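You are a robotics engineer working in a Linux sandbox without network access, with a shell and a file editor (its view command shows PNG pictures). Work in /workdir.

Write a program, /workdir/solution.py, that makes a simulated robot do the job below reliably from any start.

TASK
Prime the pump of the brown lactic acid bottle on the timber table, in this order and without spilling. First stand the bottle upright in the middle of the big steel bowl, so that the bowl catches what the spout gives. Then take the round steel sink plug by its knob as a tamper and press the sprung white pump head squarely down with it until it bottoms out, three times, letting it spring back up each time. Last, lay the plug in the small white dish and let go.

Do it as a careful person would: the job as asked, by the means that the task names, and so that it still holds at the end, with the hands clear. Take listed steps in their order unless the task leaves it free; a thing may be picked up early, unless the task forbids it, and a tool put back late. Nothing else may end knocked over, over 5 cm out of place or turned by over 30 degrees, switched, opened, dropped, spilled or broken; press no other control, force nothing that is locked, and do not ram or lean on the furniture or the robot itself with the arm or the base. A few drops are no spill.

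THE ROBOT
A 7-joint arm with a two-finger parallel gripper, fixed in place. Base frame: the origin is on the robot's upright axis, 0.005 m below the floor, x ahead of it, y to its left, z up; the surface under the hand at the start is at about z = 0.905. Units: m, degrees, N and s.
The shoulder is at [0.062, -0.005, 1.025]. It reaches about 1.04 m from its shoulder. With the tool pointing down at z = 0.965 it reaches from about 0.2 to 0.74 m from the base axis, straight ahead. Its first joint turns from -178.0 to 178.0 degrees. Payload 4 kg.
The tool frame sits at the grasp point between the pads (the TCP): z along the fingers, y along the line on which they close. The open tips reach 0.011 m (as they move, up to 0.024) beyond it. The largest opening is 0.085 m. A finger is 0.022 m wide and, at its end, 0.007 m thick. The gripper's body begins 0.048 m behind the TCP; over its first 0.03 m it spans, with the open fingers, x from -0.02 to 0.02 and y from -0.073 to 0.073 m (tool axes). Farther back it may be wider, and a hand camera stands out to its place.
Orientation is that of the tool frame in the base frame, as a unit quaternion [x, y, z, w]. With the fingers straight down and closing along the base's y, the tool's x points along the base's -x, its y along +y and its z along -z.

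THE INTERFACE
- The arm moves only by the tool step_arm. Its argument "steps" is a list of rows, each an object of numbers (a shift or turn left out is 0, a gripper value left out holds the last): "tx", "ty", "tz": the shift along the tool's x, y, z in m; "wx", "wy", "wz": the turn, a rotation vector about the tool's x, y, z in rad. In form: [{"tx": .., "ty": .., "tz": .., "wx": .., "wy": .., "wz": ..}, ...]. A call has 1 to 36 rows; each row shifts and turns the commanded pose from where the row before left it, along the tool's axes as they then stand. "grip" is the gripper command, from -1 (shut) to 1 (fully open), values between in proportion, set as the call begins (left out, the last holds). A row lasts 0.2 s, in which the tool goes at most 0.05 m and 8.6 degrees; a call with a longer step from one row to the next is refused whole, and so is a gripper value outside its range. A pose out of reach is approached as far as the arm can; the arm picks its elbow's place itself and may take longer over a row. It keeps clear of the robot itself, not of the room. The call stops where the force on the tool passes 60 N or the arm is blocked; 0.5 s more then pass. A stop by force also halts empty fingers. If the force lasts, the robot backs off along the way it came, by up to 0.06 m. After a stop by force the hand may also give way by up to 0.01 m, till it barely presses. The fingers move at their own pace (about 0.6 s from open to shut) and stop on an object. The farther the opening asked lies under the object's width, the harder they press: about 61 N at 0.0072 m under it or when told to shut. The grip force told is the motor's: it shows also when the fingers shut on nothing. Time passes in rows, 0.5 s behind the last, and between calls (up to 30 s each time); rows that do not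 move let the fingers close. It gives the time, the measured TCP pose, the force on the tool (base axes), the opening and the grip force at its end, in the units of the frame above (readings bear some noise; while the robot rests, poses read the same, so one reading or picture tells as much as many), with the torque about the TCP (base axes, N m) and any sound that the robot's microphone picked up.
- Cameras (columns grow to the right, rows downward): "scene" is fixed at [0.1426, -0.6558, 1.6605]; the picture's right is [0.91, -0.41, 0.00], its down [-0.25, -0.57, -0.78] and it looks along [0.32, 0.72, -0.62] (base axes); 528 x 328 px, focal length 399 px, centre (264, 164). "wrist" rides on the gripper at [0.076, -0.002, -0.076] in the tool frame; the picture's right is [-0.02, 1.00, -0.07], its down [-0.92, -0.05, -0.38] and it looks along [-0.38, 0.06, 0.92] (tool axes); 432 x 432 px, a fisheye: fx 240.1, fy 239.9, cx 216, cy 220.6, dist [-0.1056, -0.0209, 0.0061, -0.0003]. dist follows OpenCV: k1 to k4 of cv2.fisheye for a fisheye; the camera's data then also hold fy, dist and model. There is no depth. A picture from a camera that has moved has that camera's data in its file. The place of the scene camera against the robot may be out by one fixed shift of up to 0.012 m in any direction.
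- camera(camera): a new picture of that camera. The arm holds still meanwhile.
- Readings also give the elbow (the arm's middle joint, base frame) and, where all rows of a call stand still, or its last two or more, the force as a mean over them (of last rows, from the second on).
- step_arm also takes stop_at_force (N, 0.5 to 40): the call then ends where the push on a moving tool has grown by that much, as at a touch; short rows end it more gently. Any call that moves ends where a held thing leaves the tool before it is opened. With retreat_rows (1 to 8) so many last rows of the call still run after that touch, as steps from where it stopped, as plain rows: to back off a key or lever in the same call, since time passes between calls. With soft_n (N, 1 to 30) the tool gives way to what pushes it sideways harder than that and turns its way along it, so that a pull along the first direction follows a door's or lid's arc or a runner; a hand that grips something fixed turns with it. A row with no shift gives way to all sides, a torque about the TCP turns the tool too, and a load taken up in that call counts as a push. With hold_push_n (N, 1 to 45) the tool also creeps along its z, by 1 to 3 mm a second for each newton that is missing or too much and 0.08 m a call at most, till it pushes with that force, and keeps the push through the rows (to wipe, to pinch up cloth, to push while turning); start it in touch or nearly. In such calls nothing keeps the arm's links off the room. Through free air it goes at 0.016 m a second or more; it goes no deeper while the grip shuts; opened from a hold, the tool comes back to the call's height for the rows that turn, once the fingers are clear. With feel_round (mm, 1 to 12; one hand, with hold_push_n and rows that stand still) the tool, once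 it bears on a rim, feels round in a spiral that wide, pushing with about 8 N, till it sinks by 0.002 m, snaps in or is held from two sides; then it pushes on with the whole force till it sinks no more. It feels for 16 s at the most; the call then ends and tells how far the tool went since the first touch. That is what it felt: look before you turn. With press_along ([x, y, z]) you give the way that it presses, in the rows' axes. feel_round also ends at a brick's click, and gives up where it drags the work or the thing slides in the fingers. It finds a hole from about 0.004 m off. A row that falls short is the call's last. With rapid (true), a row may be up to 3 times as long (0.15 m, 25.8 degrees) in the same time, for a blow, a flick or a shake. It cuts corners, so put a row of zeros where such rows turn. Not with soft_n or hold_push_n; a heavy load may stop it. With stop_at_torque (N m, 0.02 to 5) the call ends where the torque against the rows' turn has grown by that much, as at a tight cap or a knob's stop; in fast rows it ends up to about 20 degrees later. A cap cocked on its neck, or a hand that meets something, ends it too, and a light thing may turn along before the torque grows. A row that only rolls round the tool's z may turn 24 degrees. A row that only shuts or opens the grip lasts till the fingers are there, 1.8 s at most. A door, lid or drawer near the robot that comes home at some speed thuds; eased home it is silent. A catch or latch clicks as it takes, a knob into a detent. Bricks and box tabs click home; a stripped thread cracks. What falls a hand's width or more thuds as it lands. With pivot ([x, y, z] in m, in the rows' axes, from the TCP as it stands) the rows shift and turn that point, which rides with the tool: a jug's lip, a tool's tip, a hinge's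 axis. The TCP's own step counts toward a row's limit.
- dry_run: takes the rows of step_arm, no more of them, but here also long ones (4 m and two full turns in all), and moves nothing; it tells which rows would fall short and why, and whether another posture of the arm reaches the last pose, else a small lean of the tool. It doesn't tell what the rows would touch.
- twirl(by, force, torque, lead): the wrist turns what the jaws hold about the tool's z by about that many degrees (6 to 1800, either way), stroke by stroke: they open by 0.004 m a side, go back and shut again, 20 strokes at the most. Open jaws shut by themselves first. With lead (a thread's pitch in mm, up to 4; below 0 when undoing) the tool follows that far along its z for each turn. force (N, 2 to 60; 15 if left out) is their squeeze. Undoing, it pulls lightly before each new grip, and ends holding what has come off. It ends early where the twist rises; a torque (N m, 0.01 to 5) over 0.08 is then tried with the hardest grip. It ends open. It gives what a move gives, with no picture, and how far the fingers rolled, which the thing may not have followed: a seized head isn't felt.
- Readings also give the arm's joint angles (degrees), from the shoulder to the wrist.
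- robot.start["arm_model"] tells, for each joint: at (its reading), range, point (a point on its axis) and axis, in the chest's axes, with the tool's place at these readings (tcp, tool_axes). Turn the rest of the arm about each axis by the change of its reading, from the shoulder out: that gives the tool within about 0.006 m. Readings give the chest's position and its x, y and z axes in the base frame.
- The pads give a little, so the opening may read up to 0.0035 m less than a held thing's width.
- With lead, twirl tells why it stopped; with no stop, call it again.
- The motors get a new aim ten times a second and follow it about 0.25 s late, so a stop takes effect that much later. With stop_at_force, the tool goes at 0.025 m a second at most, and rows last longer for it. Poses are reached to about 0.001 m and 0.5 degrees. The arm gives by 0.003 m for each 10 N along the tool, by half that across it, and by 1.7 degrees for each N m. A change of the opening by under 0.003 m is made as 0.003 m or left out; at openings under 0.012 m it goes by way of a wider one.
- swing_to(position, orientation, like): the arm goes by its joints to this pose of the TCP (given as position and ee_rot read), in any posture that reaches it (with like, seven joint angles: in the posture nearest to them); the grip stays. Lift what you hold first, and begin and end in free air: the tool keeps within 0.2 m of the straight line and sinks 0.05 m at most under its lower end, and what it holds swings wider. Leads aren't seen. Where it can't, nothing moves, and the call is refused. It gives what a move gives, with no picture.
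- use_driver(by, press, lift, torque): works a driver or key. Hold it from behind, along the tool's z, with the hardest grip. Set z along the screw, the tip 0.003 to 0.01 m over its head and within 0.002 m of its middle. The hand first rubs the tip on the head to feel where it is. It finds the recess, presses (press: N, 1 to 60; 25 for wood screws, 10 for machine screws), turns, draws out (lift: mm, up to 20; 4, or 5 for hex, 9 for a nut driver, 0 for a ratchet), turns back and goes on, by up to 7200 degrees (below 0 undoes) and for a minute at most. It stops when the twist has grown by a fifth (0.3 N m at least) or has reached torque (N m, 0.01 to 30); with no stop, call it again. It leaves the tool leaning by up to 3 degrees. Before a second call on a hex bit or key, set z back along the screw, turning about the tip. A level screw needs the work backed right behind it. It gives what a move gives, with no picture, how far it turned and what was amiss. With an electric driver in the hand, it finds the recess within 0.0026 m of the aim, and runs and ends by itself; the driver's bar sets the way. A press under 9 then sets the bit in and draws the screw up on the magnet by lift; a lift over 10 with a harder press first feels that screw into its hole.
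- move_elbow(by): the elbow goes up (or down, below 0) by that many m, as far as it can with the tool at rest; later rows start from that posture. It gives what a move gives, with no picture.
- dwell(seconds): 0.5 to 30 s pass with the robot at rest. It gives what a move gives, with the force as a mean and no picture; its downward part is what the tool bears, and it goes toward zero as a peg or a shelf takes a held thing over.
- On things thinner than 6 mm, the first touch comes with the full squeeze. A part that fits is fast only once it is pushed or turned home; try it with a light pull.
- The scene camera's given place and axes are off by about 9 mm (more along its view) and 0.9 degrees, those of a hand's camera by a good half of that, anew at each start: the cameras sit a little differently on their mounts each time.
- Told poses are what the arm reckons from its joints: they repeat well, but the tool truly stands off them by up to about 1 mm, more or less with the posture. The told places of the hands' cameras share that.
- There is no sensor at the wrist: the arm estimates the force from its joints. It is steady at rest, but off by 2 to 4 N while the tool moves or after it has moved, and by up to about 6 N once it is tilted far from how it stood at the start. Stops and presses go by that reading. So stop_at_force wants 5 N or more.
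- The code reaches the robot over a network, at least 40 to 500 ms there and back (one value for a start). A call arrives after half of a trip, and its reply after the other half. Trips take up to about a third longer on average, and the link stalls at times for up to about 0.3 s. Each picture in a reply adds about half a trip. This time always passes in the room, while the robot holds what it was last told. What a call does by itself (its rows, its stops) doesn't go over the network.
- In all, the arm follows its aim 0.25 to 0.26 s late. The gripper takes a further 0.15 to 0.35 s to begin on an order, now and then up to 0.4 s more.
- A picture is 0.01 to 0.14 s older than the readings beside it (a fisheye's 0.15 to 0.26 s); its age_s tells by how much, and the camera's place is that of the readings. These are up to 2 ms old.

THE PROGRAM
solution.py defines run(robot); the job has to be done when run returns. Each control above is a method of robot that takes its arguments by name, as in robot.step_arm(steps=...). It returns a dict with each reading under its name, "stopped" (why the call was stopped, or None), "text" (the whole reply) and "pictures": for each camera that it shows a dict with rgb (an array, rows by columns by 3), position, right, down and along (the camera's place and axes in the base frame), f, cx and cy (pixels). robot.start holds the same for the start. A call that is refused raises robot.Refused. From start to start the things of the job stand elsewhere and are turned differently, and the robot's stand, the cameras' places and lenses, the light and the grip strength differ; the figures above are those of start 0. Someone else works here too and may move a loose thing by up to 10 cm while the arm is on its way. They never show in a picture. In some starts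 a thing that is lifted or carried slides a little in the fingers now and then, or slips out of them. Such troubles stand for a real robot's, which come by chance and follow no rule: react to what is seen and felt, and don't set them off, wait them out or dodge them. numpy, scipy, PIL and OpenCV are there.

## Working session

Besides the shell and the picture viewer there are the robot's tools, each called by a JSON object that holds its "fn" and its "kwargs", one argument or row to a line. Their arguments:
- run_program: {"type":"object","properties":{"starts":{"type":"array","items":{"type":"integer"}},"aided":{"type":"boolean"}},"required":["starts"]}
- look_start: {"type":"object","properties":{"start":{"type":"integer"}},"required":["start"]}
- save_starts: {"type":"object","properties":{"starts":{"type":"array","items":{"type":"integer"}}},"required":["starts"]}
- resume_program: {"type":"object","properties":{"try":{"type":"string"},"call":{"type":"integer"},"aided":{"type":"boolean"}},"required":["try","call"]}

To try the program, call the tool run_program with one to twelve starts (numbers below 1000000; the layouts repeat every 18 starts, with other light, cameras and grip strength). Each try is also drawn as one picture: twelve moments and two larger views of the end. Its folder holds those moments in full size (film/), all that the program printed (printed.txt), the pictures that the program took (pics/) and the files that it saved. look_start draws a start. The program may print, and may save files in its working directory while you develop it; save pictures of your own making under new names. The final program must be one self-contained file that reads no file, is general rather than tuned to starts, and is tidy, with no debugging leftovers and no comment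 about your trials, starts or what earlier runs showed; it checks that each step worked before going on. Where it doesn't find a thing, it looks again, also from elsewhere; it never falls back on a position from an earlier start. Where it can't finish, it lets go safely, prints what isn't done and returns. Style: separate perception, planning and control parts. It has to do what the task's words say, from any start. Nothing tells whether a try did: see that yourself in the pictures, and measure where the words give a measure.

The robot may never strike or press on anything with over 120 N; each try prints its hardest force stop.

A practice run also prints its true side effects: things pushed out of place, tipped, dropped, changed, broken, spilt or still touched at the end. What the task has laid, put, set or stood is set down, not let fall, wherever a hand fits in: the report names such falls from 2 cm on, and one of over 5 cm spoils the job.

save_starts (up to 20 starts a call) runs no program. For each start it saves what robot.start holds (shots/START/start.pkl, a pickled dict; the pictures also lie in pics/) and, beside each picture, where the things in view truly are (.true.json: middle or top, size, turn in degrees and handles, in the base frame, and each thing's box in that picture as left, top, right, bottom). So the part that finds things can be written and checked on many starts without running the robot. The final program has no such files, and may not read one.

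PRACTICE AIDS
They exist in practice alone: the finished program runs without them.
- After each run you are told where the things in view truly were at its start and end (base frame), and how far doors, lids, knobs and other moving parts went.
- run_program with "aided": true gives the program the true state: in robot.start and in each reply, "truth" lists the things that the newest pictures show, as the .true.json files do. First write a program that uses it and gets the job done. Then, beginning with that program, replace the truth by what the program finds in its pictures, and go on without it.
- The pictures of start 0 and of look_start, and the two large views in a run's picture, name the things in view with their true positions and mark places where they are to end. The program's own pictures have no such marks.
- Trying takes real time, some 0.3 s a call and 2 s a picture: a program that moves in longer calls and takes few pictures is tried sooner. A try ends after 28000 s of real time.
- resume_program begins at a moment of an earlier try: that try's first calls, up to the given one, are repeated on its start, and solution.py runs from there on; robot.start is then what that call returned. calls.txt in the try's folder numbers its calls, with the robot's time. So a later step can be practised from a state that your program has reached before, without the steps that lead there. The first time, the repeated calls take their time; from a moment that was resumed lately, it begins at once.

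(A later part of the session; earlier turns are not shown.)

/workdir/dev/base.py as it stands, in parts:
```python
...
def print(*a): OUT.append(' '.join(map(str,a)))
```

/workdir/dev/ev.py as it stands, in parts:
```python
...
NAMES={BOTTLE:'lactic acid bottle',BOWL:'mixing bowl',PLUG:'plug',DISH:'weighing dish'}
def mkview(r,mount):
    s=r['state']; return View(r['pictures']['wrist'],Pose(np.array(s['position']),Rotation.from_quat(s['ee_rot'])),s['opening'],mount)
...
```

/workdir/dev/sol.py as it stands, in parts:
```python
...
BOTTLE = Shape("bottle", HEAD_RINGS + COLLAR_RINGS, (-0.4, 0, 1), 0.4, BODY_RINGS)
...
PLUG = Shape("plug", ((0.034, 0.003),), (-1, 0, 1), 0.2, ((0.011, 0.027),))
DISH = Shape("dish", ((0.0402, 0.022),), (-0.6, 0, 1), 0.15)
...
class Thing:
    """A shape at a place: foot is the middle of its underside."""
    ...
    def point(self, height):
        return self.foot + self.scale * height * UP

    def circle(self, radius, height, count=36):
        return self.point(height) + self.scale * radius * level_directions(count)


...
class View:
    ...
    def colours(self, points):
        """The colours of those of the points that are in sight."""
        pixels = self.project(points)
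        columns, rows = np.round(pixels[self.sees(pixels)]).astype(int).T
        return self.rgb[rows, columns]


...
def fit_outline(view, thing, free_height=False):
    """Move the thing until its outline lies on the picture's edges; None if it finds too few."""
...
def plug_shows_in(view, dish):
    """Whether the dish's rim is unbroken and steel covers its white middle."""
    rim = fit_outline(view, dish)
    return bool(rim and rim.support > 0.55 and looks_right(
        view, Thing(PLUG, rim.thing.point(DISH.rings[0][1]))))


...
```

{"fn": "run_program", "kwargs": {
  "starts": [38,39,40,42,43,44,45,46,47,48,49,50]
}}

```text
start 38: the program ran to its end; ended at 300 s after 158 calls; force stops 0; side effects: none; picture: runs/009_start38/film.png
truly, at the start (base frame, m): lactic acid bottle middle [0.542, -0.161, 0.965], turned -83.0 degrees; kitchen bowl top [0.676, 0.044, 0.909], turned 106.0 degrees; plug middle [0.359, 0.185, 0.919], turned 118.0 degrees; acid pump middle [0.527, -0.163, 1.05], slid to -0.0 (shut 0.0, open 0.013); weighing dish middle [0.404, 0.31, 0.917], turned 145.0 degrees; rinse beaker middle [0.557, 0.427, 0.953], turned -159.0 degrees
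truly, at the end (base frame, m): lactic acid bottle middle [0.676, 0.044, 0.969], turned -82.0 degrees; plug middle [0.405, 0.311, 0.939], turned 97.0 degrees; acid pump middle [0.661, 0.042, 1.054], slid to -0.0 (shut 0.0, open 0.013); weighing dish middle [0.405, 0.311, 0.917], turned 146.0 degrees; acid pump collar middle [0.676, 0.044, 0.975], turned -82.0 degrees; mixing bowl middle [0.676, 0.044, 0.951], turned 106.0 degrees; beer goblet middle [0.88, -0.176, 0.98], turned -163.0 degrees; calibration key middle [0.733, 0.356, 0.931], slid to -0.0 (shut 0.0, open 0.002); coaster middle [0.88, -0.176, 0.906], turned -170.0 degrees; pH meter middle [0.722, 0.342, 0.917], turned -128.0 degrees; pH meter switch middle [0.746, 0.381, 0.932], slid to 0.0 (shut 0.0, open 0.008)
truly, parts that move: acid pump slides from 0 (shut) to 13 (open) mm: -0 at the start, -0 to 13 on the way, -0 at the end; calibration key slides from 0 (shut) to 2 (open) mm: -0 at the start, -0 to -0 on the way, -0 at the end; pH meter switch slides from 0 (shut) to 8 (open) mm: 0 at the start, 0 to 0 on the way, 0 at the end
Done: the bottle stands in the bowl, its pump is primed and the plug is in the dish.

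start 39: the program ran to its end; ended at 297 s after 184 calls; force stops 0; side effects: none; picture: runs/009_start39/film.png
truly, at the start (base frame, m): lactic acid bottle middle [0.521, -0.202, 0.95], turned -91.0 degrees; kitchen bowl top [0.398, 0.098, 0.894], turned -93.0 degrees; plug middle [0.437, 0.277, 0.904], turned 16.0 degrees; acid pump middle [0.506, -0.202, 1.035], slid to -0.0 (shut 0.0, open 0.013); weighing dish middle [0.428, 0.382, 0.902], turned 14.0 degrees; mixing bowl middle [0.398, 0.098, 0.936], turned -93.0 degrees; acid pump collar middle [0.521, -0.202, 0.956], turned -91.0 degrees
truly, at the end (base frame, m): lactic acid bottle middle [0.399, 0.098, 0.954], turned -70.0 degrees; plug middle [0.429, 0.382, 0.924], turned 1.0 degrees; acid pump middle [0.385, 0.092, 1.039], slid to -0.0 (shut 0.0, open 0.013); weighing dish middle [0.429, 0.382, 0.902], turned 14.0 degrees; acid pump collar middle [0.399, 0.098, 0.96], turned -70.0 degrees; mixing bowl middle [0.398, 0.098, 0.936], turned -93.0 degrees
truly, parts that move: acid pump slides from 0 (shut) to 13 (open) mm: -0 at the start, -0 to 13 on the way, -0 at the end; calibration key slides from 0 (shut) to 2 (open) mm: -0 at the start, -0 to -0 on the way, -0 at the end; pH meter switch slides from 0 (shut) to 8 (open) mm: 0 at the start, 0 to 0 on the way, 0 at the end
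Trying again: the bottle is not held as it should be.
Done: the bottle stands in the bowl, its pump is primed and the plug is in the dish.

start 40: the program ran to its end; ended at 256 s after 176 calls; force stops 0; side effects: none; picture: runs/009_start40/film.png
truly, at the start (base frame, m): lactic acid bottle middle [0.494, -0.192, 0.959], turned -86.0 degrees; kitchen bowl top [0.679, -0.058, 0.903], turned -102.0 degrees; plug middle [0.542, 0.206, 0.913], turned 154.0 degrees; acid pump middle [0.479, -0.194, 1.045], slid to -0.0 (shut 0.0, open 0.013); weighing dish middle [0.41, 0.409, 0.911], turned 93.0 degrees; rinse beaker middle [0.611, 0.398, 0.947], turned -154.0 degrees
truly, at the end (base frame, m): lactic acid bottle middle [0.679, -0.058, 0.963], turned -85.0 degrees; plug middle [0.411, 0.41, 0.932], turned 158.0 degrees; acid pump middle [0.665, -0.06, 1.049], slid to -0.0 (shut 0.0, open 0.013); weighing dish middle [0.411, 0.41, 0.911], turned 94.0 degrees; acid pump collar middle [0.679, -0.058, 0.969], turned -85.0 degrees; mixing bowl middle [0.679, -0.058, 0.945], turned -102.0 degrees; beer goblet middle [0.78, -0.366, 0.974], turned -178.0 degrees; calibration key middle [0.656, 0.289, 0.925], slid to -0.0 (shut 0.0, open 0.002); pH meter switch middle [0.684, 0.285, 0.926], slid to 0.0 (shut 0.0, open 0.008); pH meter middle [0.638, 0.294, 0.911], turned 164.0 degrees
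truly, parts that move: acid pump slides from 0 (shut) to 13 (open) mm: -0 at the start, -0 to 13 on the way, -0 at the end; calibration key slides from 0 (shut) to 2 (open) mm: -0 at the start, -0 to -0 on the way, -0 at the end; pH meter switch slides from 0 (shut) to 8 (open) mm: 0 at the start, 0 to 0 on the way, 0 at the end; kitchen scale tare button slides from 0 (shut) to 2 (open) mm: -0 at the start, -0 to -0 on the way, -0 at the end
Trying again: the plug does not show where it was.
Done: the bottle stands in the bowl, its pump is primed and the plug is in the dish.

start 42: the program ran to its end; ended at 287 s after 215 calls; force stops 0; side effects: none; picture: runs/009_start42/film.png
truly, at the start (base frame, m): lactic acid bottle middle [0.482, -0.164, 0.953], turned -83.0 degrees; kitchen bowl top [0.379, 0.08, 0.897], turned 90.0 degrees; plug middle [0.545, 0.214, 0.907], turned -144.0 degrees; acid pump middle [0.467, -0.166, 1.038], slid to -0.0 (shut 0.0, open 0.013); weighing dish middle [0.423, 0.435, 0.905], turned -84.0 degrees; mixing bowl middle [0.379, 0.08, 0.939], turned 90.0 degrees; acid pump collar middle [0.482, -0.164, 0.959], turned -83.0 degrees
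truly, at the end (base frame, m): lactic acid bottle middle [0.38, 0.08, 0.957], turned -88.0 degrees; plug middle [0.423, 0.435, 0.926], turned -132.0 degrees; acid pump middle [0.365, 0.079, 1.042], slid to -0.0 (shut 0.0, open 0.013); weighing dish middle [0.423, 0.435, 0.905], turned -83.0 degrees; beer goblet middle [0.599, -0.303, 0.968], turned 95.0 degrees; coaster middle [0.599, -0.303, 0.894], turned -175.0 degrees; beer goblet middle [0.784, -0.282, 0.968], turned -106.0 degrees; acid pump collar middle [0.38, 0.08, 0.963], turned -88.0 degrees; coaster middle [0.784, -0.282, 0.894], turned -113.0 degrees; mixing bowl middle [0.379, 0.08, 0.939], turned 90.0 degrees
truly, parts that move: acid pump slides from 0 (shut) to 13 (open) mm: -0 at the start, -0 to 13 on the way, -0 at the end; calibration key slides from 0 (shut) to 2 (open) mm: -0 at the start, -0 to -0 on the way, -0 at the end; pH meter switch slides from 0 (shut) to 8 (open) mm: 0 at the start, 0 to 0 on the way, 0 at the end; kitchen scale tare button slides from 0 (shut) to 2 (open) mm: -0 at the start, -0 to -0 on the way, -0 at the end
Trying again: the bottle is not held as it should be.
Trying again: the bottle is not held as it should be.
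Trying again: the plug does not show in the dish.
Stopped: the plug could not be found again. Not done: laying the plug in the dish.

start 43: the program ran to its end; ended at 257 s after 174 calls; force stops 0; side effects: none; picture: runs/009_start43/film.png
truly, at the start (base frame, m): lactic acid bottle middle [0.503, -0.129, 0.967], turned -87.0 degrees; kitchen bowl top [0.639, 0.181, 0.911], turned 153.0 degrees; plug middle [0.368, 0.303, 0.921], turned -3.0 degrees; acid pump middle [0.488, -0.13, 1.052], slid to -0.0 (shut 0.0, open 0.013); weighing dish middle [0.423, 0.457, 0.919], turned 82.0 degrees
truly, at the end (base frame, m): lactic acid bottle middle [0.64, 0.181, 0.971], turned -68.0 degrees; plug middle [0.423, 0.457, 0.941], turned 6.0 degrees; acid pump middle [0.626, 0.175, 1.056], slid to -0.0 (shut 0.0, open 0.013); weighing dish middle [0.423, 0.457, 0.919], turned 83.0 degrees; acid pump collar middle [0.64, 0.181, 0.977], turned -68.0 degrees; mixing bowl middle [0.639, 0.181, 0.953], turned 153.0 degrees; calibration key middle [0.645, 0.359, 0.933], slid to -0.0 (shut 0.0, open 0.002); pH meter middle [0.628, 0.353, 0.919], turned -160.0 degrees; rinse beaker middle [0.613, 0.478, 0.955], turned -83.0 degrees; beer goblet middle [0.794, -0.177, 0.982], turned 164.0 degrees
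truly, parts that move: acid pump slides from 0 (shut) to 13 (open) mm: -0 at the start, -0 to 13 on the way, -0 at the end; calibration key slides from 0 (shut) to 2 (open) mm: -0 at the start, -0 to -0 on the way, -0 at the end; pH meter switch slides from 0 (shut) to 8 (open) mm: 0 at the start, 0 to 0 on the way, 0 at the end; kitchen scale tare button slides from 0 (shut) to 2 (open) mm: -0 at the start, -0 to -0 on the way, -0 at the end
Trying again: the plug does not show where it was.
Done: the bottle stands in the bowl, its pump is primed and the plug is in the dish.

start 44: the program ran to its end; ended at 254 s after 173 calls; force stops 0; side effects: none; picture: runs/009_start44/film.png
truly, at the start (base frame, m): lactic acid bottle middle [0.429, -0.216, 0.958], turned -98.0 degrees; kitchen bowl top [0.641, -0.073, 0.902], turned -16.0 degrees; plug middle [0.584, 0.149, 0.912], turned 2.0 degrees; acid pump middle [0.415, -0.214, 1.043], slid to -0.0 (shut 0.0, open 0.013); weighing dish middle [0.471, 0.527, 0.91], turned 55.0 degrees; acid pump collar middle [0.429, -0.216, 0.964], turned -98.0 degrees
truly, at the end (base frame, m): lactic acid bottle middle [0.642, -0.072, 0.962], turned -98.0 degrees; plug middle [0.471, 0.527, 0.932], turned 16.0 degrees; acid pump middle [0.627, -0.07, 1.047], slid to -0.0 (shut 0.0, open 0.013); weighing dish middle [0.471, 0.527, 0.91], turned 55.0 degrees; acid pump collar middle [0.642, -0.072, 0.968], turned -98.0 degrees; mixing bowl middle [0.641, -0.073, 0.944], turned -16.0 degrees; beer goblet middle [0.706, -0.304, 0.973], turned -145.0 degrees; coaster middle [0.706, -0.304, 0.899], turned -152.0 degrees; calibration key middle [0.692, 0.24, 0.924], slid to -0.0 (shut 0.0, open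 0.002); pH meter middle [0.675, 0.237, 0.91], turned -171.0 degrees; beer goblet middle [0.61, -0.438, 0.973], turned -174.0 degrees
truly, parts that move: acid pump slides from 0 (shut) to 13 (open) mm: -0 at the start, -0 to 13 on the way, -0 at the end; calibration key slides from 0 (shut) to 2 (open) mm: -0 at the start, -0 to -0 on the way, -0 at the end; pH meter switch slides from 0 (shut) to 8 (open) mm: 0 at the start, 0 to 0 on the way, 0 at the end; kitchen scale tare button slides from 0 (shut) to 2 (open) mm: -0 at the start, -0 to -0 on the way, -0 at the end
Done: the bottle stands in the bowl, its pump is primed and the plug is in the dish.

start 45: the program ran to its end; ended at 319 s after 163 calls; force stops 0; side effects: none; picture: runs/009_start45/film.png
truly, at the start (base frame, m): lactic acid bottle middle [0.496, -0.125, 0.953], turned -91.0 degrees; kitchen bowl top [0.447, 0.101, 0.898], turned 52.0 degrees; plug middle [0.642, 0.284, 0.907], turned -51.0 degrees; acid pump middle [0.481, -0.125, 1.039], slid to -0.0 (shut 0.0, open 0.013); weighing dish middle [0.37, 0.388, 0.905], turned -161.0 degrees; acid pump collar middle [0.496, -0.125, 0.96], turned -91.0 degrees; mixing bowl middle [0.447, 0.101, 0.939], turned 52.0 degrees
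truly, at the end (base frame, m): lactic acid bottle middle [0.448, 0.103, 0.957], turned -80.0 degrees; plug middle [0.371, 0.388, 0.927], turned -50.0 degrees; acid pump middle [0.434, 0.1, 1.043], slid to -0.0 (shut 0.0, open 0.013); weighing dish middle [0.371, 0.388, 0.905], turned -162.0 degrees; acid pump collar middle [0.448, 0.103, 0.964], turned -80.0 degrees; mixing bowl middle [0.448, 0.102, 0.939], turned 52.0 degrees
truly, parts that move: acid pump slides from 0 (shut) to 13 (open) mm: -0 at the start, -0 to 13 on the way, -0 at the end; calibration key slides from 0 (shut) to 2 (open) mm: -0 at the start, -0 to -0 on the way, -0 at the end; pH meter switch slides from 0 (shut) to 8 (open) mm: 0 at the start, 0 to 0 on the way, 0 at the end
Done: the bottle stands in the bowl, its pump is primed and the plug is in the dish.

start 46: the program ran to its end; ended at 246 s after 155 calls; force stops 0; side effects: none; picture: runs/009_start46/film.png
truly, at the start (base frame, m): lactic acid bottle middle [0.459, -0.24, 0.953], turned -95.0 degrees; kitchen bowl top [0.415, -0.049, 0.898], turned 177.0 degrees; plug middle [0.395, 0.139, 0.907], turned 166.0 degrees; acid pump middle [0.445, -0.239, 1.039], slid to -0.0 (shut 0.0, open 0.013); weighing dish middle [0.464, 0.444, 0.905], turned -92.0 degrees; mixing bowl middle [0.415, -0.049, 0.939], turned 177.0 degrees; acid pump collar middle [0.459, -0.24, 0.96], turned -95.0 degrees
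truly, at the end (base frame, m): lactic acid bottle middle [0.418, -0.049, 0.957], turned -74.0 degrees; plug middle [0.465, 0.444, 0.926], turned -159.0 degrees; acid pump middle [0.403, -0.053, 1.043], slid to -0.0 (shut 0.0, open 0.013); weighing dish middle [0.465, 0.444, 0.905], turned -93.0 degrees; acid pump collar middle [0.418, -0.049, 0.964], turned -74.0 degrees; mixing bowl middle [0.415, -0.049, 0.939], turned 176.0 degrees
truly, parts that move: acid pump slides from 0 (shut) to 13 (open) mm: -0 at the start, -0 to 13 on the way, -0 at the end; calibration key slides from 0 (shut) to 2 (open) mm: -0 at the start, -0 to -0 on the way, -0 at the end; pH meter switch slides from 0 (shut) to 8 (open) mm: 0 at the start, 0 to 0 on the way, 0 at the end; kitchen scale tare button slides from 0 (shut) to 2 (open) mm: -0 at the start, -0 to -0 on the way, -0 at the end
Done: the bottle stands in the bowl, its pump is primed and the plug is in the dish.

start 47: the program ran to its end; ended at 277 s after 152 calls; force stops 0; side effects: none; picture: runs/009_start47/film.png
truly, at the start (base frame, m): lactic acid bottle middle [0.524, -0.265, 0.961], turned -97.0 degrees; kitchen bowl top [0.661, -0.074, 0.905], turned 46.0 degrees; plug middle [0.402, 0.236, 0.915], turned -87.0 degrees; acid pump middle [0.51, -0.263, 1.046], slid to -0.0 (shut 0.0, open 0.013); weighing dish middle [0.54, 0.36, 0.913], turned -100.0 degrees; acid pump collar middle [0.524, -0.265, 0.967], turned -97.0 degrees
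truly, at the end (base frame, m): lactic acid bottle middle [0.661, -0.073, 0.965], turned -97.0 degrees; plug middle [0.54, 0.36, 0.934], turned -106.0 degrees; acid pump middle [0.646, -0.072, 1.05], slid to -0.0 (shut 0.0, open 0.013); weighing dish middle [0.54, 0.36, 0.913], turned -101.0 degrees; acid pump collar middle [0.661, -0.073, 0.971], turned -97.0 degrees; mixing bowl middle [0.661, -0.074, 0.947], turned 46.0 degrees; calibration key middle [0.707, 0.21, 0.927], slid to -0.0 (shut 0.0, open 0.002); pH meter middle [0.69, 0.202, 0.913], turned -156.0 degrees; pH meter switch middle [0.731, 0.225, 0.928], slid to 0.0 (shut 0.0, open 0.008)
truly, parts that move: acid pump slides from 0 (shut) to 13 (open) mm: -0 at the start, -0 to 13 on the way, -0 at the end; calibration key slides from 0 (shut) to 2 (open) mm: -0 at the start, -0 to -0 on the way, -0 at the end; pH meter switch slides from 0 (shut) to 8 (open) mm: 0 at the start, 0 to 0 on the way, 0 at the end; kitchen scale tare button slides from 0 (shut) to 2 (open) mm: -0 at the start, -0 to -0 on the way, -0 at the end
Done: the bottle stands in the bowl, its pump is primed and the plug is in the dish.

start 48: the program ran to its end; ended at 283 s after 169 calls; force stops 0; side effects: none; picture: runs/009_start48/film.png
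truly, at the start (base frame, m): lactic acid bottle middle [0.484, -0.212, 0.964], turned -95.0 degrees; kitchen bowl top [0.641, 0.016, 0.909], turned -18.0 degrees; plug middle [0.353, 0.254, 0.918], turned 155.0 degrees; acid pump middle [0.469, -0.21, 1.05], slid to -0.0 (shut 0.0, open 0.013); weighing dish middle [0.425, 0.538, 0.917], turned -94.0 degrees; acid pump collar middle [0.484, -0.212, 0.971], turned -95.0 degrees; mixing bowl middle [0.641, 0.016, 0.95], turned -18.0 degrees; beer goblet middle [0.573, -0.37, 0.979], turned 141.0 degrees
truly, at the end (base frame, m): lactic acid bottle middle [0.64, 0.015, 0.968], turned -86.0 degrees; plug middle [0.426, 0.538, 0.937], turned 142.0 degrees; acid pump middle [0.625, 0.014, 1.054], slid to -0.0 (shut 0.0, open 0.013); weighing dish middle [0.426, 0.538, 0.917], turned -94.0 degrees; acid pump collar middle [0.64, 0.015, 0.975], turned -86.0 degrees; mixing bowl middle [0.641, 0.016, 0.95], turned -18.0 degrees; calibration key middle [0.622, 0.3, 0.93], slid to -0.0 (shut 0.0, open 0.002); pH meter middle [0.606, 0.309, 0.917], turned 149.0 degrees; beer goblet middle [0.573, -0.37, 0.979], turned 141.0 degrees
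truly, parts that move: acid pump slides from 0 (shut) to 13 (open) mm: -0 at the start, -0 to 13 on the way, -0 at the end; calibration key slides from 0 (shut) to 2 (open) mm: -0 at the start, -0 to -0 on the way, -0 at the end; pH meter switch slides from 0 (shut) to 8 (open) mm: 0 at the start, 0 to 0 on the way, 0 at the end; kitchen scale tare button slides from 0 (shut) to 2 (open) mm: -0 at the start, -0 to -0 on the way, -0 at the end
Done: the bottle stands in the bowl, its pump is primed and the plug is in the dish.

start 49: the program ran to its end; ended at 429 s after 253 calls; force stops 0; side effects: none; picture: runs/009_start49/film.png
truly, at the start (base frame, m): lactic acid bottle middle [0.408, -0.24, 0.958], turned -93.0 degrees; kitchen bowl top [0.414, -0.035, 0.903], turned 13.0 degrees; plug middle [0.336, 0.173, 0.912], turned 130.0 degrees; acid pump middle [0.393, -0.239, 1.044], slid to -0.0 (shut 0.0, open 0.013); weighing dish middle [0.425, 0.347, 0.911], turned 163.0 degrees; acid pump collar middle [0.408, -0.24, 0.965], turned -93.0 degrees; mixing bowl middle [0.414, -0.035, 0.944], turned 13.0 degrees; beer goblet middle [0.582, -0.435, 0.973], turned -176.0 degrees
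truly, at the end (base frame, m): lactic acid bottle middle [0.416, -0.035, 0.962], turned -95.0 degrees; plug middle [0.426, 0.347, 0.93], turned 132.0 degrees; acid pump middle [0.401, -0.034, 1.048], slid to -0.0 (shut 0.0, open 0.013); weighing dish middle [0.426, 0.347, 0.911], turned 162.0 degrees; acid pump collar middle [0.416, -0.035, 0.969], turned -95.0 degrees; mixing bowl middle [0.415, -0.035, 0.944], turned 13.0 degrees
truly, parts that move: acid pump slides from 0 (shut) to 13 (open) mm: -0 at the start, -0 to 13 on the way, -0 at the end; calibration key slides from 0 (shut) to 2 (open) mm: -0 at the start, -0 to -0 on the way, -0 at the end; pH meter switch slides from 0 (shut) to 8 (open) mm: 0 at the start, 0 to 0 on the way, 0 at the end; kitchen scale tare button slides from 0 (shut) to 2 (open) mm: -0 at the start, -0 to -0 on the way, -0 at the end
Trying again: the bottle is not held as it should be.
Trying again: the plug does not show where it was.
Done: the bottle stands in the bowl, its pump is primed and the plug is in the dish.

start 50: the program ran to its end; ended at 356 s after 213 calls; force stops 0; side effects: none; picture: runs/009_start50/film.png
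truly, at the start (base frame, m): lactic acid bottle middle [0.433, -0.252, 0.954], turned -86.0 degrees; kitchen bowl top [0.679, -0.047, 0.898], turned 8.0 degrees; plug middle [0.403, 0.265, 0.908], turned -122.0 degrees; acid pump middle [0.418, -0.253, 1.04], slid to -0.0 (shut 0.0, open 0.013); weighing dish middle [0.294, 0.279, 0.906], turned -160.0 degrees; acid pump collar middle [0.433, -0.252, 0.96], turned -86.0 degrees; mixing bowl middle [0.679, -0.047, 0.94], turned 8.0 degrees
truly, at the end (base frame, m): lactic acid bottle middle [0.679, -0.047, 0.958], turned -76.0 degrees; plug middle [0.294, 0.278, 0.926], turned -129.0 degrees; acid pump middle [0.665, -0.05, 1.044], slid to -0.0 (shut 0.0, open 0.013); weighing dish middle [0.294, 0.278, 0.906], turned -159.0 degrees; acid pump collar middle [0.679, -0.047, 0.964], turned -76.0 degrees; mixing bowl middle [0.679, -0.047, 0.94], turned 8.0 degrees; calibration key middle [0.597, 0.224, 0.92], slid to -0.0 (shut 0.0, open 0.002); pH meter middle [0.583, 0.236, 0.906], turned 139.0 degrees; beer goblet middle [0.724, -0.401, 0.969], turned -175.0 degrees; beer goblet middle [0.585, -0.43, 0.969], turned 150.0 degrees
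truly, parts that move: acid pump slides from 0 (shut) to 13 (open) mm: -0 at the start, -0 to 13 on the way, -0 at the end; calibration key slides from 0 (shut) to 2 (open) mm: -0 at the start, -0 to -0 on the way, -0 at the end; pH meter switch slides from 0 (shut) to 8 (open) mm: 0 at the start, 0 to 0 on the way, 0 at the end; kitchen scale tare button slides from 0 (shut) to 2 (open) mm: -0 at the start, -0 to -0 on the way, -0 at the end
Trying again: the plug does not show where it was.
Trying again: the plug is not held as it should be.
Done: the bottle stands in the bowl, its pump is primed and the plug is in the dish.
```

```bash
cd /workdir; cat dev/sheet.py; cat dev/ov.py; cat dev/ev.py; grep -v '^dry' runs/009_start42/out.txt | sed -e 's/ q\[[^]]*\]//' -e 's/ bowl\[[^]]*\]//' -e 's/ J\[[^]]*\]//' | cut -c1-200 | sed -n 22,100p
```

```text
import pickle,numpy as np,cv2,sys,glob
L=pickle.load(open(glob.glob(f'runs/{sys.argv[1]}*/log.pkl')[0],'rb'))
idx=[int(x) for x in sys.argv[2].split(',')] if len(sys.argv)>2 else range(len(L))
I=[]
for i in idx:
    a=list(L[i]['pictures'].values())[0]['rgb'][...,::-1].copy(); a=cv2.resize(a,(432,432)); cv2.putText(a,f"{i} {L[i].get('tag','')}",(3,15),0,.5,(0,255,0),1); I.append(a)
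while len(I)%4: I.append(I[0]*0)
cv2.imwrite('dev/z.png',np.vstack([np.hstack(I[r:r+4]) for r in range(0,len(I),4)]))
print(len(L))
from ev import *
def overlay(v,thing,seen=None,size=380):
    px,_=outline(v,thing); c=(px.min(0)+px.max(0))/2; h=(px.max(0)-px.min(0)).max()*.5+22; k=size/2/h
    M=np.array([[k,0,size/2-k*c[0]],[0,k,size/2-k*c[1]]]); a=cv2.warpAffine(np.clip(v.rgb[...,::-1]*200,0,255).astype(np.uint8),M,(size,size),flags=cv2.INTER_CUBIC)
    cl=cv2.warpAffine(v.clear,M,(size,size)); a[cv2.Canny(cl*255,1,2)>0]=(255,0,0)
    for p in px: cv2.circle(a,tuple(np.round(M@[*p,1]).astype(int)),1,(0,0,255),-1)
    if seen is not None:
        for p in v.project(v.origin+seen.rays@v.axes): cv2.circle(a,tuple(np.round(M@[*p,1]).astype(int)),1,(0,255,0),-1)
    return a
if __name__=='__main__':
    O=[]
    for run,items in (('005_start3',((11,BOTTLE),(12,BOTTLE),(14,BOTTLE),(22,BOTTLE),(34,BOTTLE),(-1,DISH))),('006_start26',((11,BOTTLE),(12,BOTTLE),(20,BOTTLE),(29,BOTTLE),(-2,DISH),(-1,DISH)))):
        L=pickle.load(open(f'/workdir/runs/{run}/log.pkl','rb')); m,tab,th,G=calib(L,False); TT=truths(L); th={t.shape:t for t in th}
        for i,s in items:
            v=mkview(L[i],m); t=th[s].at(TT[i][s]); O.append(overlay(v,t,fit_outline(v,t,True)))
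    cv2.imwrite('z.png',np.vstack([np.hstack(O[r:r+4]) for r in range(0,12,4)]))
import sys,pickle,glob,time; sys.path.insert(0,'/workdir/dev')
from sol import *
np.set_printoptions(precision=1,suppress=True,linewidth=200)
NAMES={BOTTLE:'lactic acid bottle',BOWL:'mixing bowl',PLUG:'plug',DISH:'weighing dish'}
def mkview(r,mount):
    s=r['state']; return View(r['pictures']['wrist'],Pose(np.array(s['position']),Rotation.from_quat(s['ee_rot'])),s['opening'],mount)
def truths(L):
    T={};out=[]
    for r in L:
        for t in r['truth']: T[t['name']]=t
        out.append({s:np.array([*T[n]['centre'][:2],T[n]['centre'][2]-T[n]['size'][2]/2]) for s,n in NAMES.items() if n in T})
    return out
def calib(L,verbose=True):
    TT=truths(L); m=np.zeros(6); t0=time.time()
    V=[mkview(r,m) for r in L if r['tag']=='survey']
    G=[agreeing_sightings(V,Thing(s,np.array([.55,.1,.9])),.6) for s in NAMES]
    n0=[len(g) for g in G]
    m,tab,th,mis=adjust(G,m)
    for r in L:
        if r['tag'] in('bowl','cal'):
            v=mkview(r,m)
            for g,t in zip(G,th):
                s=confirm(v,t,True) or (search(v,t,.015,True) or [None])[0]
                if s and (v.origin[2]-t.foot[2])>level_distance(v.origin,t.foot)*.9: g.append(s)
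            m,tab,th,mis=adjust(G,m)
    if verbose: print(n0,[len(g) for g in G],'m',m[:3]*1e3,np.degrees(m[3:]),'tab %.1f'%((tab-TT[5][PLUG][2])*1e3),*[f"{(t.foot-TT[5][t.shape])*1e3}{t.scale:.3f}" for t in th],np.array([max(x) for x in mis]),'%.0fs'%(time.time()-t0))
    return m,tab,th,G
if __name__=='__main__':
    for f in sorted(glob.glob(f'/workdir/runs/{sys.argv[1]}*/log.pkl')):
        print(f.split('/')[3][9:],end=' ')
        try: calib(pickle.load(open(f,'rb')))
        except IndexError as e: print('ERR',e)
PIC 9 measure_scene/look 
step_ stand_bottle/pick/locate/travel/go t42.6 [0.4389, -0.1426, 1.1722] F[1.03, -0.21, -1.4] o0.0852 g0.1  
PIC 10 stand_bottle/pick/locate/look bottle[0.4825, -0.1644, 0.8917] plug[0.5465, 0.2149, 0.8917] dish[0.4239, 0.4364, 0.8917]
swing stand_bottle/pick/swing t47.5 [0.4388, -0.1431, 1.1718] F[-0.3, -0.7, 0.7] o0.0852 g0.1  
step_ stand_bottle/pick/swing t48.6 [0.4387, -0.143, 1.1721] F[-0.29, -0.69, 0.64] o0.0852 g0.1  
step_ stand_bottle/pick t50.4 [0.4387, -0.143, 1.1721] F[-0.29, -0.7, 0.63] o0.0703 g0.2  
step_ stand_bottle/pick/travel/go t52.4 [0.4782, -0.1639, 1.1114] F[-0.04, -0.39, -0.86] o0.0701 g0.1  
step_ stand_bottle/pick/go t54.1 [0.4783, -0.164, 1.1101] F[0.4, -0.71, -0.47] o0.0701 g0.2  
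PIC 11 stand_bottle/pick/recheck/look bottle[0.4823, -0.1644, 0.8917] plug[0.5465, 0.2149, 0.8917] dish[0.4239, 0.4364, 0.8917]
step_ stand_bottle/pick/creep t56.8 [0.4782, -0.164, 1.07] F[-0.43, -1.9, -1.36] o0.0701 g0.1  
PIC 12 stand_bottle/pick/recheck/look bottle[0.4827, -0.1644, 0.8917] plug[0.5465, 0.2149, 0.8917] dish[0.4239, 0.4364, 0.8917]
step_ stand_bottle/pick/creep t58.8 [0.4784, -0.1639, 1.0449] F[1.23, -0.46, -0.59] o0.0703 g0.0  
PIC 13 stand_bottle/pick/recheck/look bottle[0.4827, -0.1645, 0.8917] plug[0.5465, 0.2149, 0.8917] dish[0.4239, 0.4364, 0.8917]
step_ stand_bottle/pick/creep t60.8 [0.4784, -0.1641, 1.0203] F[-0.59, 0.38, -2.03] o0.0701 g0.0  
PIC 14 stand_bottle/pick/recheck/look bottle[0.4828, -0.1646, 0.8917] plug[0.5465, 0.2149, 0.8917] dish[0.4239, 0.4364, 0.8917]
step_ stand_bottle/pick t63.1 [0.4784, -0.1641, 1.0205] F[-0.45, 0.24, -1.89] o0.0352 g33.9  
step_ stand_bottle/pick/go t65.0 [0.4781, -0.1636, 1.05] F[-0.99, 0.73, -4.92] o0.0307 g33.5  
PIC 15 free_hand/put_back/look bottle[0.4827, -0.1646, 0.8917] plug[0.5465, 0.2149, 0.8917] dish[0.4239, 0.4364, 0.8917] load[-40.2, 0.0, 122.5] slide -0.0
step_ free_hand/let_go t66.9 [0.4785, -0.1637, 1.0498] F[-0.92, -0.09, -1.52] o0.0703 g0.2  
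step_ free_hand/let_go t69.1 [0.4781, -0.1641, 1.1102] F[-0.25, -1.19, -1.18] o0.0703 g0.0  
step_ stand_bottle/pick/locate/travel/go t71.1 [0.4405, -0.143, 1.1719] F[-0.29, -0.11, -1.43] o0.0703 g0.0  
PIC 16 stand_bottle/pick/locate/look bottle[0.4837, -0.1639, 0.8917] plug[0.5465, 0.2149, 0.8917] dish[0.4239, 0.4364, 0.8917]
step_ stand_bottle/pick t72.5 [0.4405, -0.1431, 1.1717] F[-0.33, -0.11, -1.37] o0.0703 g0.1  
step_ stand_bottle/pick/travel/go t74.5 [0.4797, -0.1634, 1.1114] F[-0.38, -0.56, -1.12] o0.0703 g0.1  
step_ stand_bottle/pick/go t76.3 [0.4799, -0.1633, 1.1106] F[-0.41, -0.44, -1.25] o0.0703 g0.1  
PIC 17 stand_bottle/pick/recheck/look bottle[0.484, -0.1638, 0.8917] plug[0.5465, 0.2149, 0.8917] dish[0.4239, 0.4364, 0.8917]
step_ stand_bottle/pick/creep t79.1 [0.4802, -0.1638, 1.0701] F[1.46, -1.29, -0.44] o0.0703 g0.2  
PIC 18 stand_bottle/pick/recheck/look bottle[0.4842, -0.164, 0.8917] plug[0.5465, 0.2149, 0.8917] dish[0.4239, 0.4364, 0.8917]
step_ stand_bottle/pick/creep t81.1 [0.4799, -0.1634, 1.0447] F[2.22, 0.93, -0.44] o0.0703 g0.0  
PIC 19 stand_bottle/pick/recheck/look bottle[0.4844, -0.164, 0.8917] plug[0.5465, 0.2149, 0.8917] dish[0.4239, 0.4364, 0.8917]
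step_ stand_bottle/pick/creep t83.2 [0.4801, -0.1636, 1.0198] F[-1.12, -1.39, 0.21] o0.0703 g0.0  
PIC 20 stand_bottle/pick/recheck/look bottle[0.4844, -0.1641, 0.8917] plug[0.5465, 0.2149, 0.8917] dish[0.4239, 0.4364, 0.8917]
step_ stand_bottle/pick t85.4 [0.4802, -0.1636, 1.0202] F[-1.09, -1.53, 0.22] o0.0348 g34.0  
step_ stand_bottle/pick/go t88.1 [0.48, -0.1634, 1.0505] F[-1.09, -0.22, -1.19] o0.0312 g33.9  
PIC 21 free_hand/put_back/look bottle[0.4841, -0.164, 0.8917] plug[0.5465, 0.2149, 0.8917] dish[0.4239, 0.4364, 0.8917] load[-39.9, 0.0, 122.2] slide -0.0
step_ free_hand/let_go t91.4 [0.4803, -0.1636, 1.0487] F[-1.04, -1.04, -0.74] o0.0708 g0.0  
step_ free_hand/let_go t93.5 [0.48, -0.1632, 1.11] F[0.09, 0.11, -1.19] o0.0708 g0.0  
step_ stand_bottle/pick/locate/travel/go t95.5 [0.4412, -0.1417, 1.172] F[1.06, -0.06, -0.25] o0.0708 g0.1  
PIC 22 stand_bottle/pick/locate/look bottle[0.4853, -0.1632, 0.8917] plug[0.5465, 0.2149, 0.8917] dish[0.4239, 0.4364, 0.8917]
step_ stand_bottle/pick t97.0 [0.4411, -0.1418, 1.1718] F[1.39, -0.2, -0.3] o0.0708 g0.0  
step_ stand_bottle/pick/travel/go t99.5 [0.4815, -0.1637, 1.1115] F[-0.73, 0.65, 0.31] o0.0708 g0.1  
step_ stand_bottle/pick/go t101.3 [0.4815, -0.1639, 1.1104] F[-0.82, 0.65, 0.09] o0.0708 g0.1  
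PIC 23 stand_bottle/pick/recheck/look bottle[0.4856, -0.1626, 0.8917] plug[0.5465, 0.2149, 0.8917] dish[0.4239, 0.4364, 0.8917]
step_ stand_bottle/pick/creep t104.1 [0.482, -0.1637, 1.0695] F[-0.51, -0.53, -1.47] o0.0708 g0.1  
PIC 24 stand_bottle/pick/recheck/look bottle[0.4861, -0.1623, 0.8917] plug[0.5465, 0.2149, 0.8917] dish[0.4239, 0.4364, 0.8917]
step_ stand_bottle/pick/creep t106.2 [0.4815, -0.1635, 1.0449] F[0.17, 0.14, -0.64] o0.0708 g0.0  
PIC 25 stand_bottle/pick/recheck/look bottle[0.4859, -0.1627, 0.8917] plug[0.5465, 0.2149, 0.8917] dish[0.4239, 0.4364, 0.8917]
step_ stand_bottle/pick/creep t108.2 [0.4814, -0.1633, 1.0203] F[-0.12, 0.06, -1.41] o0.0708 g0.0  
PIC 26 stand_bottle/pick/recheck/look bottle[0.486, -0.1626, 0.8917] plug[0.5465, 0.2149, 0.8917] dish[0.4239, 0.4364, 0.8917]
step_ stand_bottle/pick t110.4 [0.4814, -0.164, 1.0204] F[-0.96, 0.49, -0.54] o0.0352 g32.7  
step_ stand_bottle/pick/go t112.4 [0.4817, -0.1636, 1.0497] F[0.1, -0.56, -4.84] o0.0352 g33.1  
PIC 27 stand_bottle/pick/look bottle[0.486, -0.1628, 0.8917] plug[0.5465, 0.2149, 0.8917] dish[0.4239, 0.4364, 0.8917] load[-39.7, 0.0, 122.5] slide -0.0
step_ stand_bottle/set_down_in/locate/travel/rise t115.2 [0.4817, -0.1644, 1.1848] F[0.27, -0.58, -3.86] o0.0352 g32.9  
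step_ stand_bottle/set_down_in/locate/travel/go t119.4 [0.292, 0.0589, 1.1855] F[0.1, 0.29, -4.39] o0.0352 g32.7  
PIC 28 stand_bottle/set_down_in/locate/look bottle[0.486, -0.1628, 0.8917] plug[0.5465, 0.2149, 0.8917] dish[0.4239, 0.4364, 0.8917] load[-39.3, -0.1, 121.8] slide -0.9
step_ stand_bottle/set_down_in/go t121.9 [0.3751, 0.0796, 1.1481] F[0.64, -0.23, -3.89] o0.0352 g33.3  
step_ stand_bottle/set_down_in/creep t123.4 [0.3759, 0.0794, 1.1378] F[0.31, -0.07, -4.74] o0.0352 g32.5  
PIC 29 stand_bottle/set_down_in/recheck/look bottle[0.486, -0.1628, 0.8917] plug[0.5465, 0.2149, 0.8917] dish[0.4239, 0.4364, 0.8917] load[-38.6, 0.5, 121.1] slide -1.7
step_ stand_bottle/set_down_in/creep t126.7 [0.3752, 0.0783, 1.084] F[0.66, -2.01, -4.27] o0.0352 g32.2  
PIC 30 stand_bottle/set_down_in/recheck/look bottle[0.486, -0.1628, 0.8917] plug[0.5465, 0.2149, 0.8917] dish[0.4239, 0.4364, 0.8917] load[-38.7, -0.8, 122.1] slide -0.7
step_ stand_bottle/set_down_in/creep t129.6 [0.3765, 0.0778, 1.0429] F[-0.34, -1.42, -5.72] o0.0352 g32.3  
PIC 31 stand_bottle/set_down_in/recheck/look bottle[0.486, -0.1628, 0.8917] plug[0.5465, 0.2149, 0.8917] dish[0.4239, 0.4364, 0.8917] load[-39.2, -0.7, 121.4] slide -1.3
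step_ stand_bottle/set_down_in t130.8 [0.3766, 0.0791, 1.0386] F[-0.44, 0.19, -4.84] o0.0352 g32.7  
step_ stand_bottle/set_down_in t133.8 [0.3766, 0.0788, 1.0249] F[-0.3, -1.0, -2.7] o0.0352 g32.3 stopped in row 12: the force on the tool changed b 
step_ stand_bottle/set_down_in t135.1 [0.3766, 0.0788, 1.0249] F[-0.4, -1.5, -2.7] o0.0352 g33.2 stopped in row 4: the force on the tool changed by 
step_ stand_bottle/set_down_in/let_go t137.0 [0.3767, 0.0788, 1.0249] F[-0.17, -1.66, -0.01] o0.0701 g0.1  
step_ stand_bottle/set_down_in/let_go t139.1 [0.3768, 0.0792, 1.0847] F[0.03, -0.26, -0.51] o0.0701 g0.0  
step_ stand_bottle/inspect_bottle/locate/travel/rise t141.1 [0.3771, 0.0784, 1.112] F[-0.42, -0.81, -1.86] o0.0701 g0.0  
step_ stand_bottle/inspect_bottle/locate/travel/go t143.1 [0.333, 0.0727, 1.172] F[0.65, 0.35, 0.1] o0.0701 g0.1  
PIC 32 stand_bottle/inspect_bottle/locate/look bottle[0.3808, 0.0807, 0.8957] plug[0.5465, 0.2149, 0.8917] dish[0.4239, 0.4364, 0.8917]
step_ prime_pump/pick/locate/travel/go t145.8 [0.5017, 0.1992, 1.1703] F[0.14, -0.58, -1.42] o0.0701 g0.0  
PIC 33 prime_pump/pick/locate/look bottle[0.3815, 0.0806, 0.8957] plug[0.5465, 0.2149, 0.8917] dish[0.4239, 0.4364, 0.8917]
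step_ prime_pump/pick t147.6 [0.5016, 0.1991, 1.1702] F[-0.13, -0.55, -1.57] o0.0451 g0.0  
step_ prime_pump/pick/travel/go t150.0 [0.5433, 0.2117, 1.111] F[1.01, -1.34, 0.33] o0.0451 g0.1  
step_ prime_pump/pick/go t152.2 [0.5429, 0.2116, 1.0162] F[0.13, -0.2, 0.34] o0.0451 g0.0  
PIC 34 prime_pump/pick/recheck/look bottle[0.3815, 0.0806, 0.8957] plug[0.5459, 0.2148, 0.8917] dish[0.4239, 0.4364, 0.8917]
step_ prime_pump/pick/creep t154.8 [0.5434, 0.2103, 0.9759] F[-0.28, 1.94, -0.97] o0.0451 g0.1  
PIC 35 prime_pump/pick/recheck/look bottle[0.3815, 0.0806, 0.8957] plug[0.5458, 0.2141, 0.8917] dish[0.4239, 0.4364, 0.8917]
step_ prime_pump/pick/creep t156.8 [0.5429, 0.2104, 0.9515] F[0.1, 0.06, -0.56] o0.0451 g0.0  
```

```bash
cd /workdir; grep 'PIC' runs/009_start42/out.txt | cut -d' ' -f1-3 | tail -24
```

```text
PIC 34 prime_pump/pick/recheck/look
PIC 35 prime_pump/pick/recheck/look
PIC 36 prime_pump/pick/recheck/look
PIC 37 prime_pump/pick/recheck/look
PIC 38 prime_pump/pick/look
PIC 39 prime_pump/inspect_bottle/locate/look
PIC 40 prime_pump/inspect_bottle/locate/look
PIC 41 prime_pump/inspect_bottle/locate/look
PIC 42 prime_pump/inspect_bottle/locate/look
PIC 43 lay_plug/set_down_in/locate/look
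PIC 44 lay_plug/set_down_in/recheck/look
PIC 45 lay_plug/set_down_in/recheck/look
PIC 46 lay_plug/look
PIC 47 lay_plug/look
PIC 48 lay_plug/look
PIC 49 lay_plug/pick/locate/look
PIC 50 lay_plug/pick/locate/look
PIC 51 lay_plug/pick/locate/look
PIC 52 lay_plug/pick/locate/look
PIC 53 lay_plug/pick/locate/look
PIC 54 lay_plug/pick/locate/look
PIC 55 lay_plug/pick/locate/look
PIC 56 lay_plug/pick/locate/look
PIC 57 lay_plug/pick/locate/look
```

```bash
cd /workdir; python3 dev/sheet.py 009_start42 15,21,44,45,46,47,48,49
```

```text
58
```

View /workdir/dev/z.png

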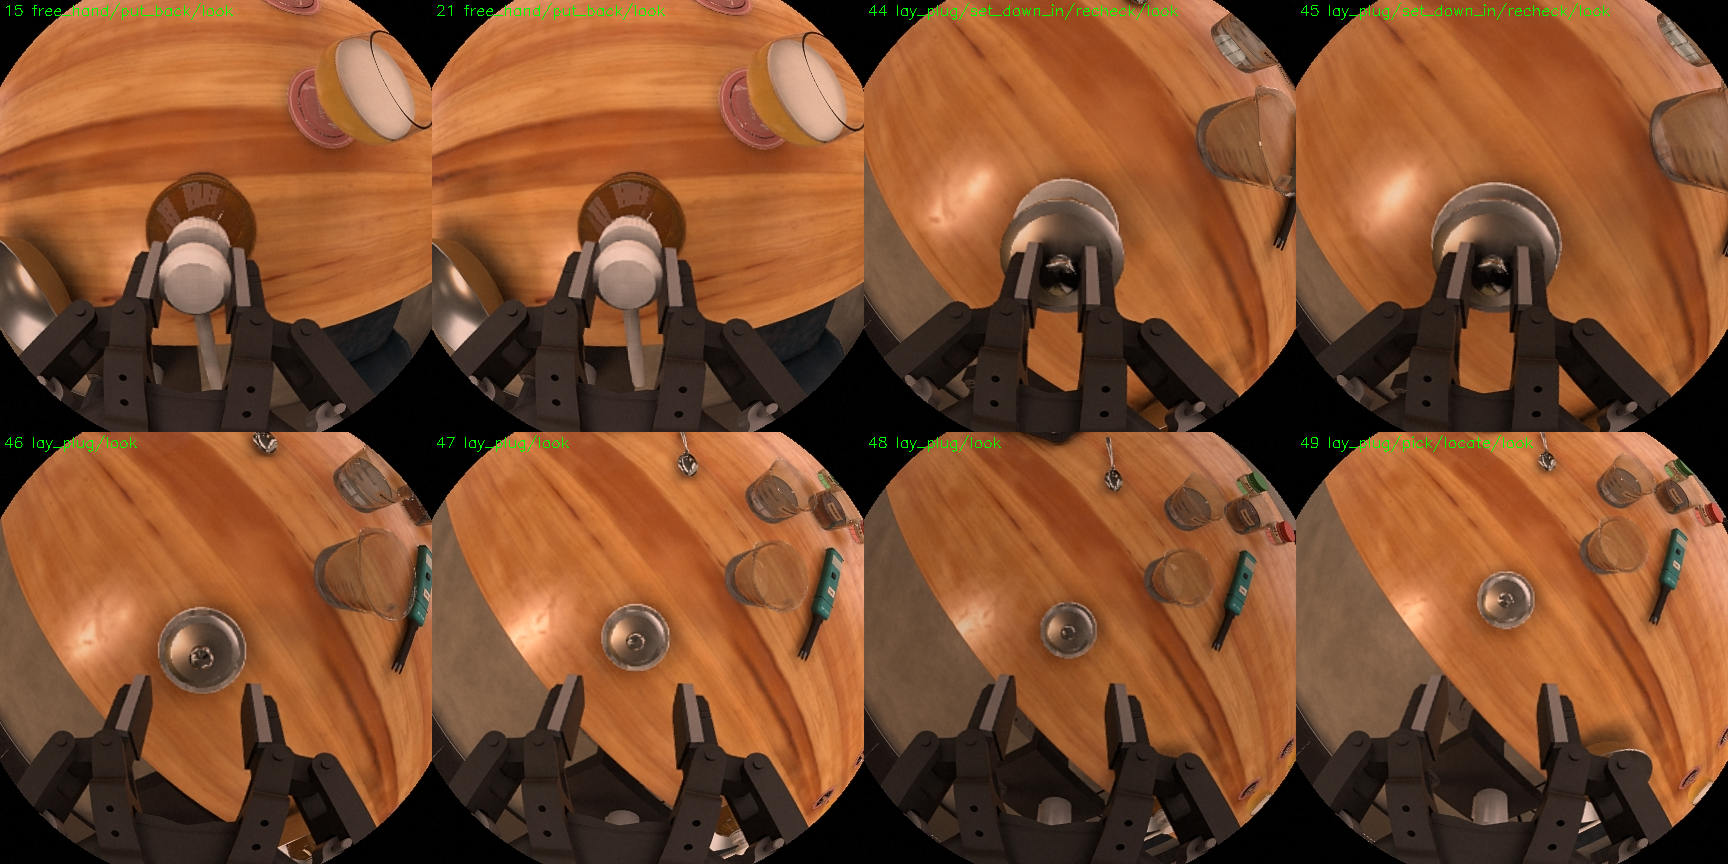

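```bash
cd /workdir/dev; cat > ev4.py <<'E'
from ev import *
np.set_printoptions(precision=2,suppress=True,linewidth=200)
SH={s.name:s for s in NAMES}
def jobthings(r): return {SH[k]:Thing(SH[k],np.array(f),s) for k,(f,s) in r['job']['things'].items()}
def logs(pat):
    for f in sorted(glob.glob(f'/workdir/runs/{pat}*/log.pkl')):
        yield f.split('/')[3],pickle.load(open(f,'rb'))
if __name__=='__main__':
  for name,L in logs(sys.argv[1]):
    r=[r for r in L if r['tag']=='lay_plug/look'][0]
    v=mkview(r,r['job']['mount']); th=jobthings(r)
    rim=fit_outline(v,th[DISH]); p=Thing(PLUG,rim.thing.point(.022))
    ins=v.colours(np.vstack([p.circle(k*.034,.003) for k in (.15,.3,.45,.6,.75)]))
    body=v.rgb[400:430,190:240].reshape(-1,3).mean(0)
    hand=np.median(v.rgb[330:,:][(v.clear[330:]==0)&(v.rgb[330:].sum(2)>.15)&(v.rgb[330:,:,0]<.35)],axis=0)
    tab=np.median(v.rgb[v.clear>0],axis=0)
    r2=[r for r in L if r['tag']=='stand_bottle/pick/locate/look'][0]; v2=mkview(r2,r2['job']['mount']); b=jobthings(r2)[BOTTLE]
    w=v2.colours(b.circle(.006,.156)).mean(0)
    f=lambda c: np.array([c[1]/c[0],c[2]/c[0]])
    print(name,plug_shows_in(v,th[DISH]),'%.2f'%rim.support,'plug b/r',np.percentile(ins[:,2]/ins[:,0],[20,40,60]),'body',f(body),'%.2f'%body[0],'hand',f(hand),'tab',f(tab),'white',f(w),'%.2f'%w[0])
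E
python3 ev4.py '00[89]'
```

```text
008_start36 True 1.00 plug b/r [0.77 0.81 0.84] body [0.93 0.91] 0.26 hand [0.9  0.88] tab [0.66 0.43] white [0.92 0.9 ] 1.13
008_start37 True 1.00 plug b/r [0.85 0.87 0.88] body [1.   0.92] 0.24 hand [0.94 0.85] tab [0.77 0.44] white [1. 1.] 1.01
008_start41 True 1.00 plug b/r [0.78 0.82 0.85] body [0.76 0.48] 0.57 hand [0.94 0.84] tab [0.7 0.4] white [0.99 0.95] 1.07
009_start38 True 1.00 plug b/r [0.8  0.85 0.88] body [0.97 0.94] 0.25 hand [0.94 0.89] tab [0.7  0.43] white [0.98 0.94] 1.16
009_start39 True 1.00 plug b/r [0.68 0.73 0.78] body [0.87 0.84] 0.26 hand [0.84 0.8 ] tab [0.64 0.35] white [0.9  0.85] 1.17
009_start40 True 1.00 plug b/r [0.66 0.71 0.75] body [0.9 0.8] 0.28 hand [0.86 0.76] tab [0.67 0.36] white [1.   0.92] 1.11
009_start42 False 1.00 plug b/r [0.53 0.56 0.6 ] body [0.75 0.62] 0.22 hand [0.75 0.61] tab [0.57 0.3 ] white [0.82 0.72] 1.14
009_start43 True 1.00 plug b/r [0.71 0.77 0.84] body [0.93 0.82] 0.27 hand [0.94 0.88] tab [0.73 0.46] white [0.99 0.94] 1.10
009_start44 True 1.00 plug b/r [0.85 0.88 0.93] body [0.99 0.99] 0.22 hand [0.98 0.96] tab [0.75 0.54] white [1. 1.] 1.17
009_start45 True 1.00 plug b/r [0.83 0.85 0.87] body [0.87 0.85] 0.22 hand [0.85 0.83] tab [0.64 0.37] white [0.98 0.97] 1.00
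009_start46 True 1.00 plug b/r [0.72 0.77 0.83] body [0.94 0.92] 0.20 hand [0.93 0.89] tab [0.68 0.39] white [0.95 0.88] 1.14
009_start47 True 1.00 plug b/r [0.86 0.88 0.89] body [1.   0.92] 0.24 hand [0.98 0.89] tab [0.74 0.4 ] white [1.01 0.95] 1.16
009_start48 True 1.00 plug b/r [0.73 0.8  0.84] body [1.01 0.91] 0.23 hand [1.   0.88] tab [0.74 0.38] white [1.01 0.89] 1.16
009_start49 True 1.00 plug b/r [0.78 0.81 0.82] body [0.96 0.82] 0.23 hand [0.93 0.78] tab [0.7  0.35] white [1.   0.89] 1.02
009_start50 True 0.98 plug b/r [0.79 0.81 0.82] body [0.91 0.82] 0.24 hand [0.88 0.79] tab [0.68 0.37] white [0.95 0.89] 1.19
```

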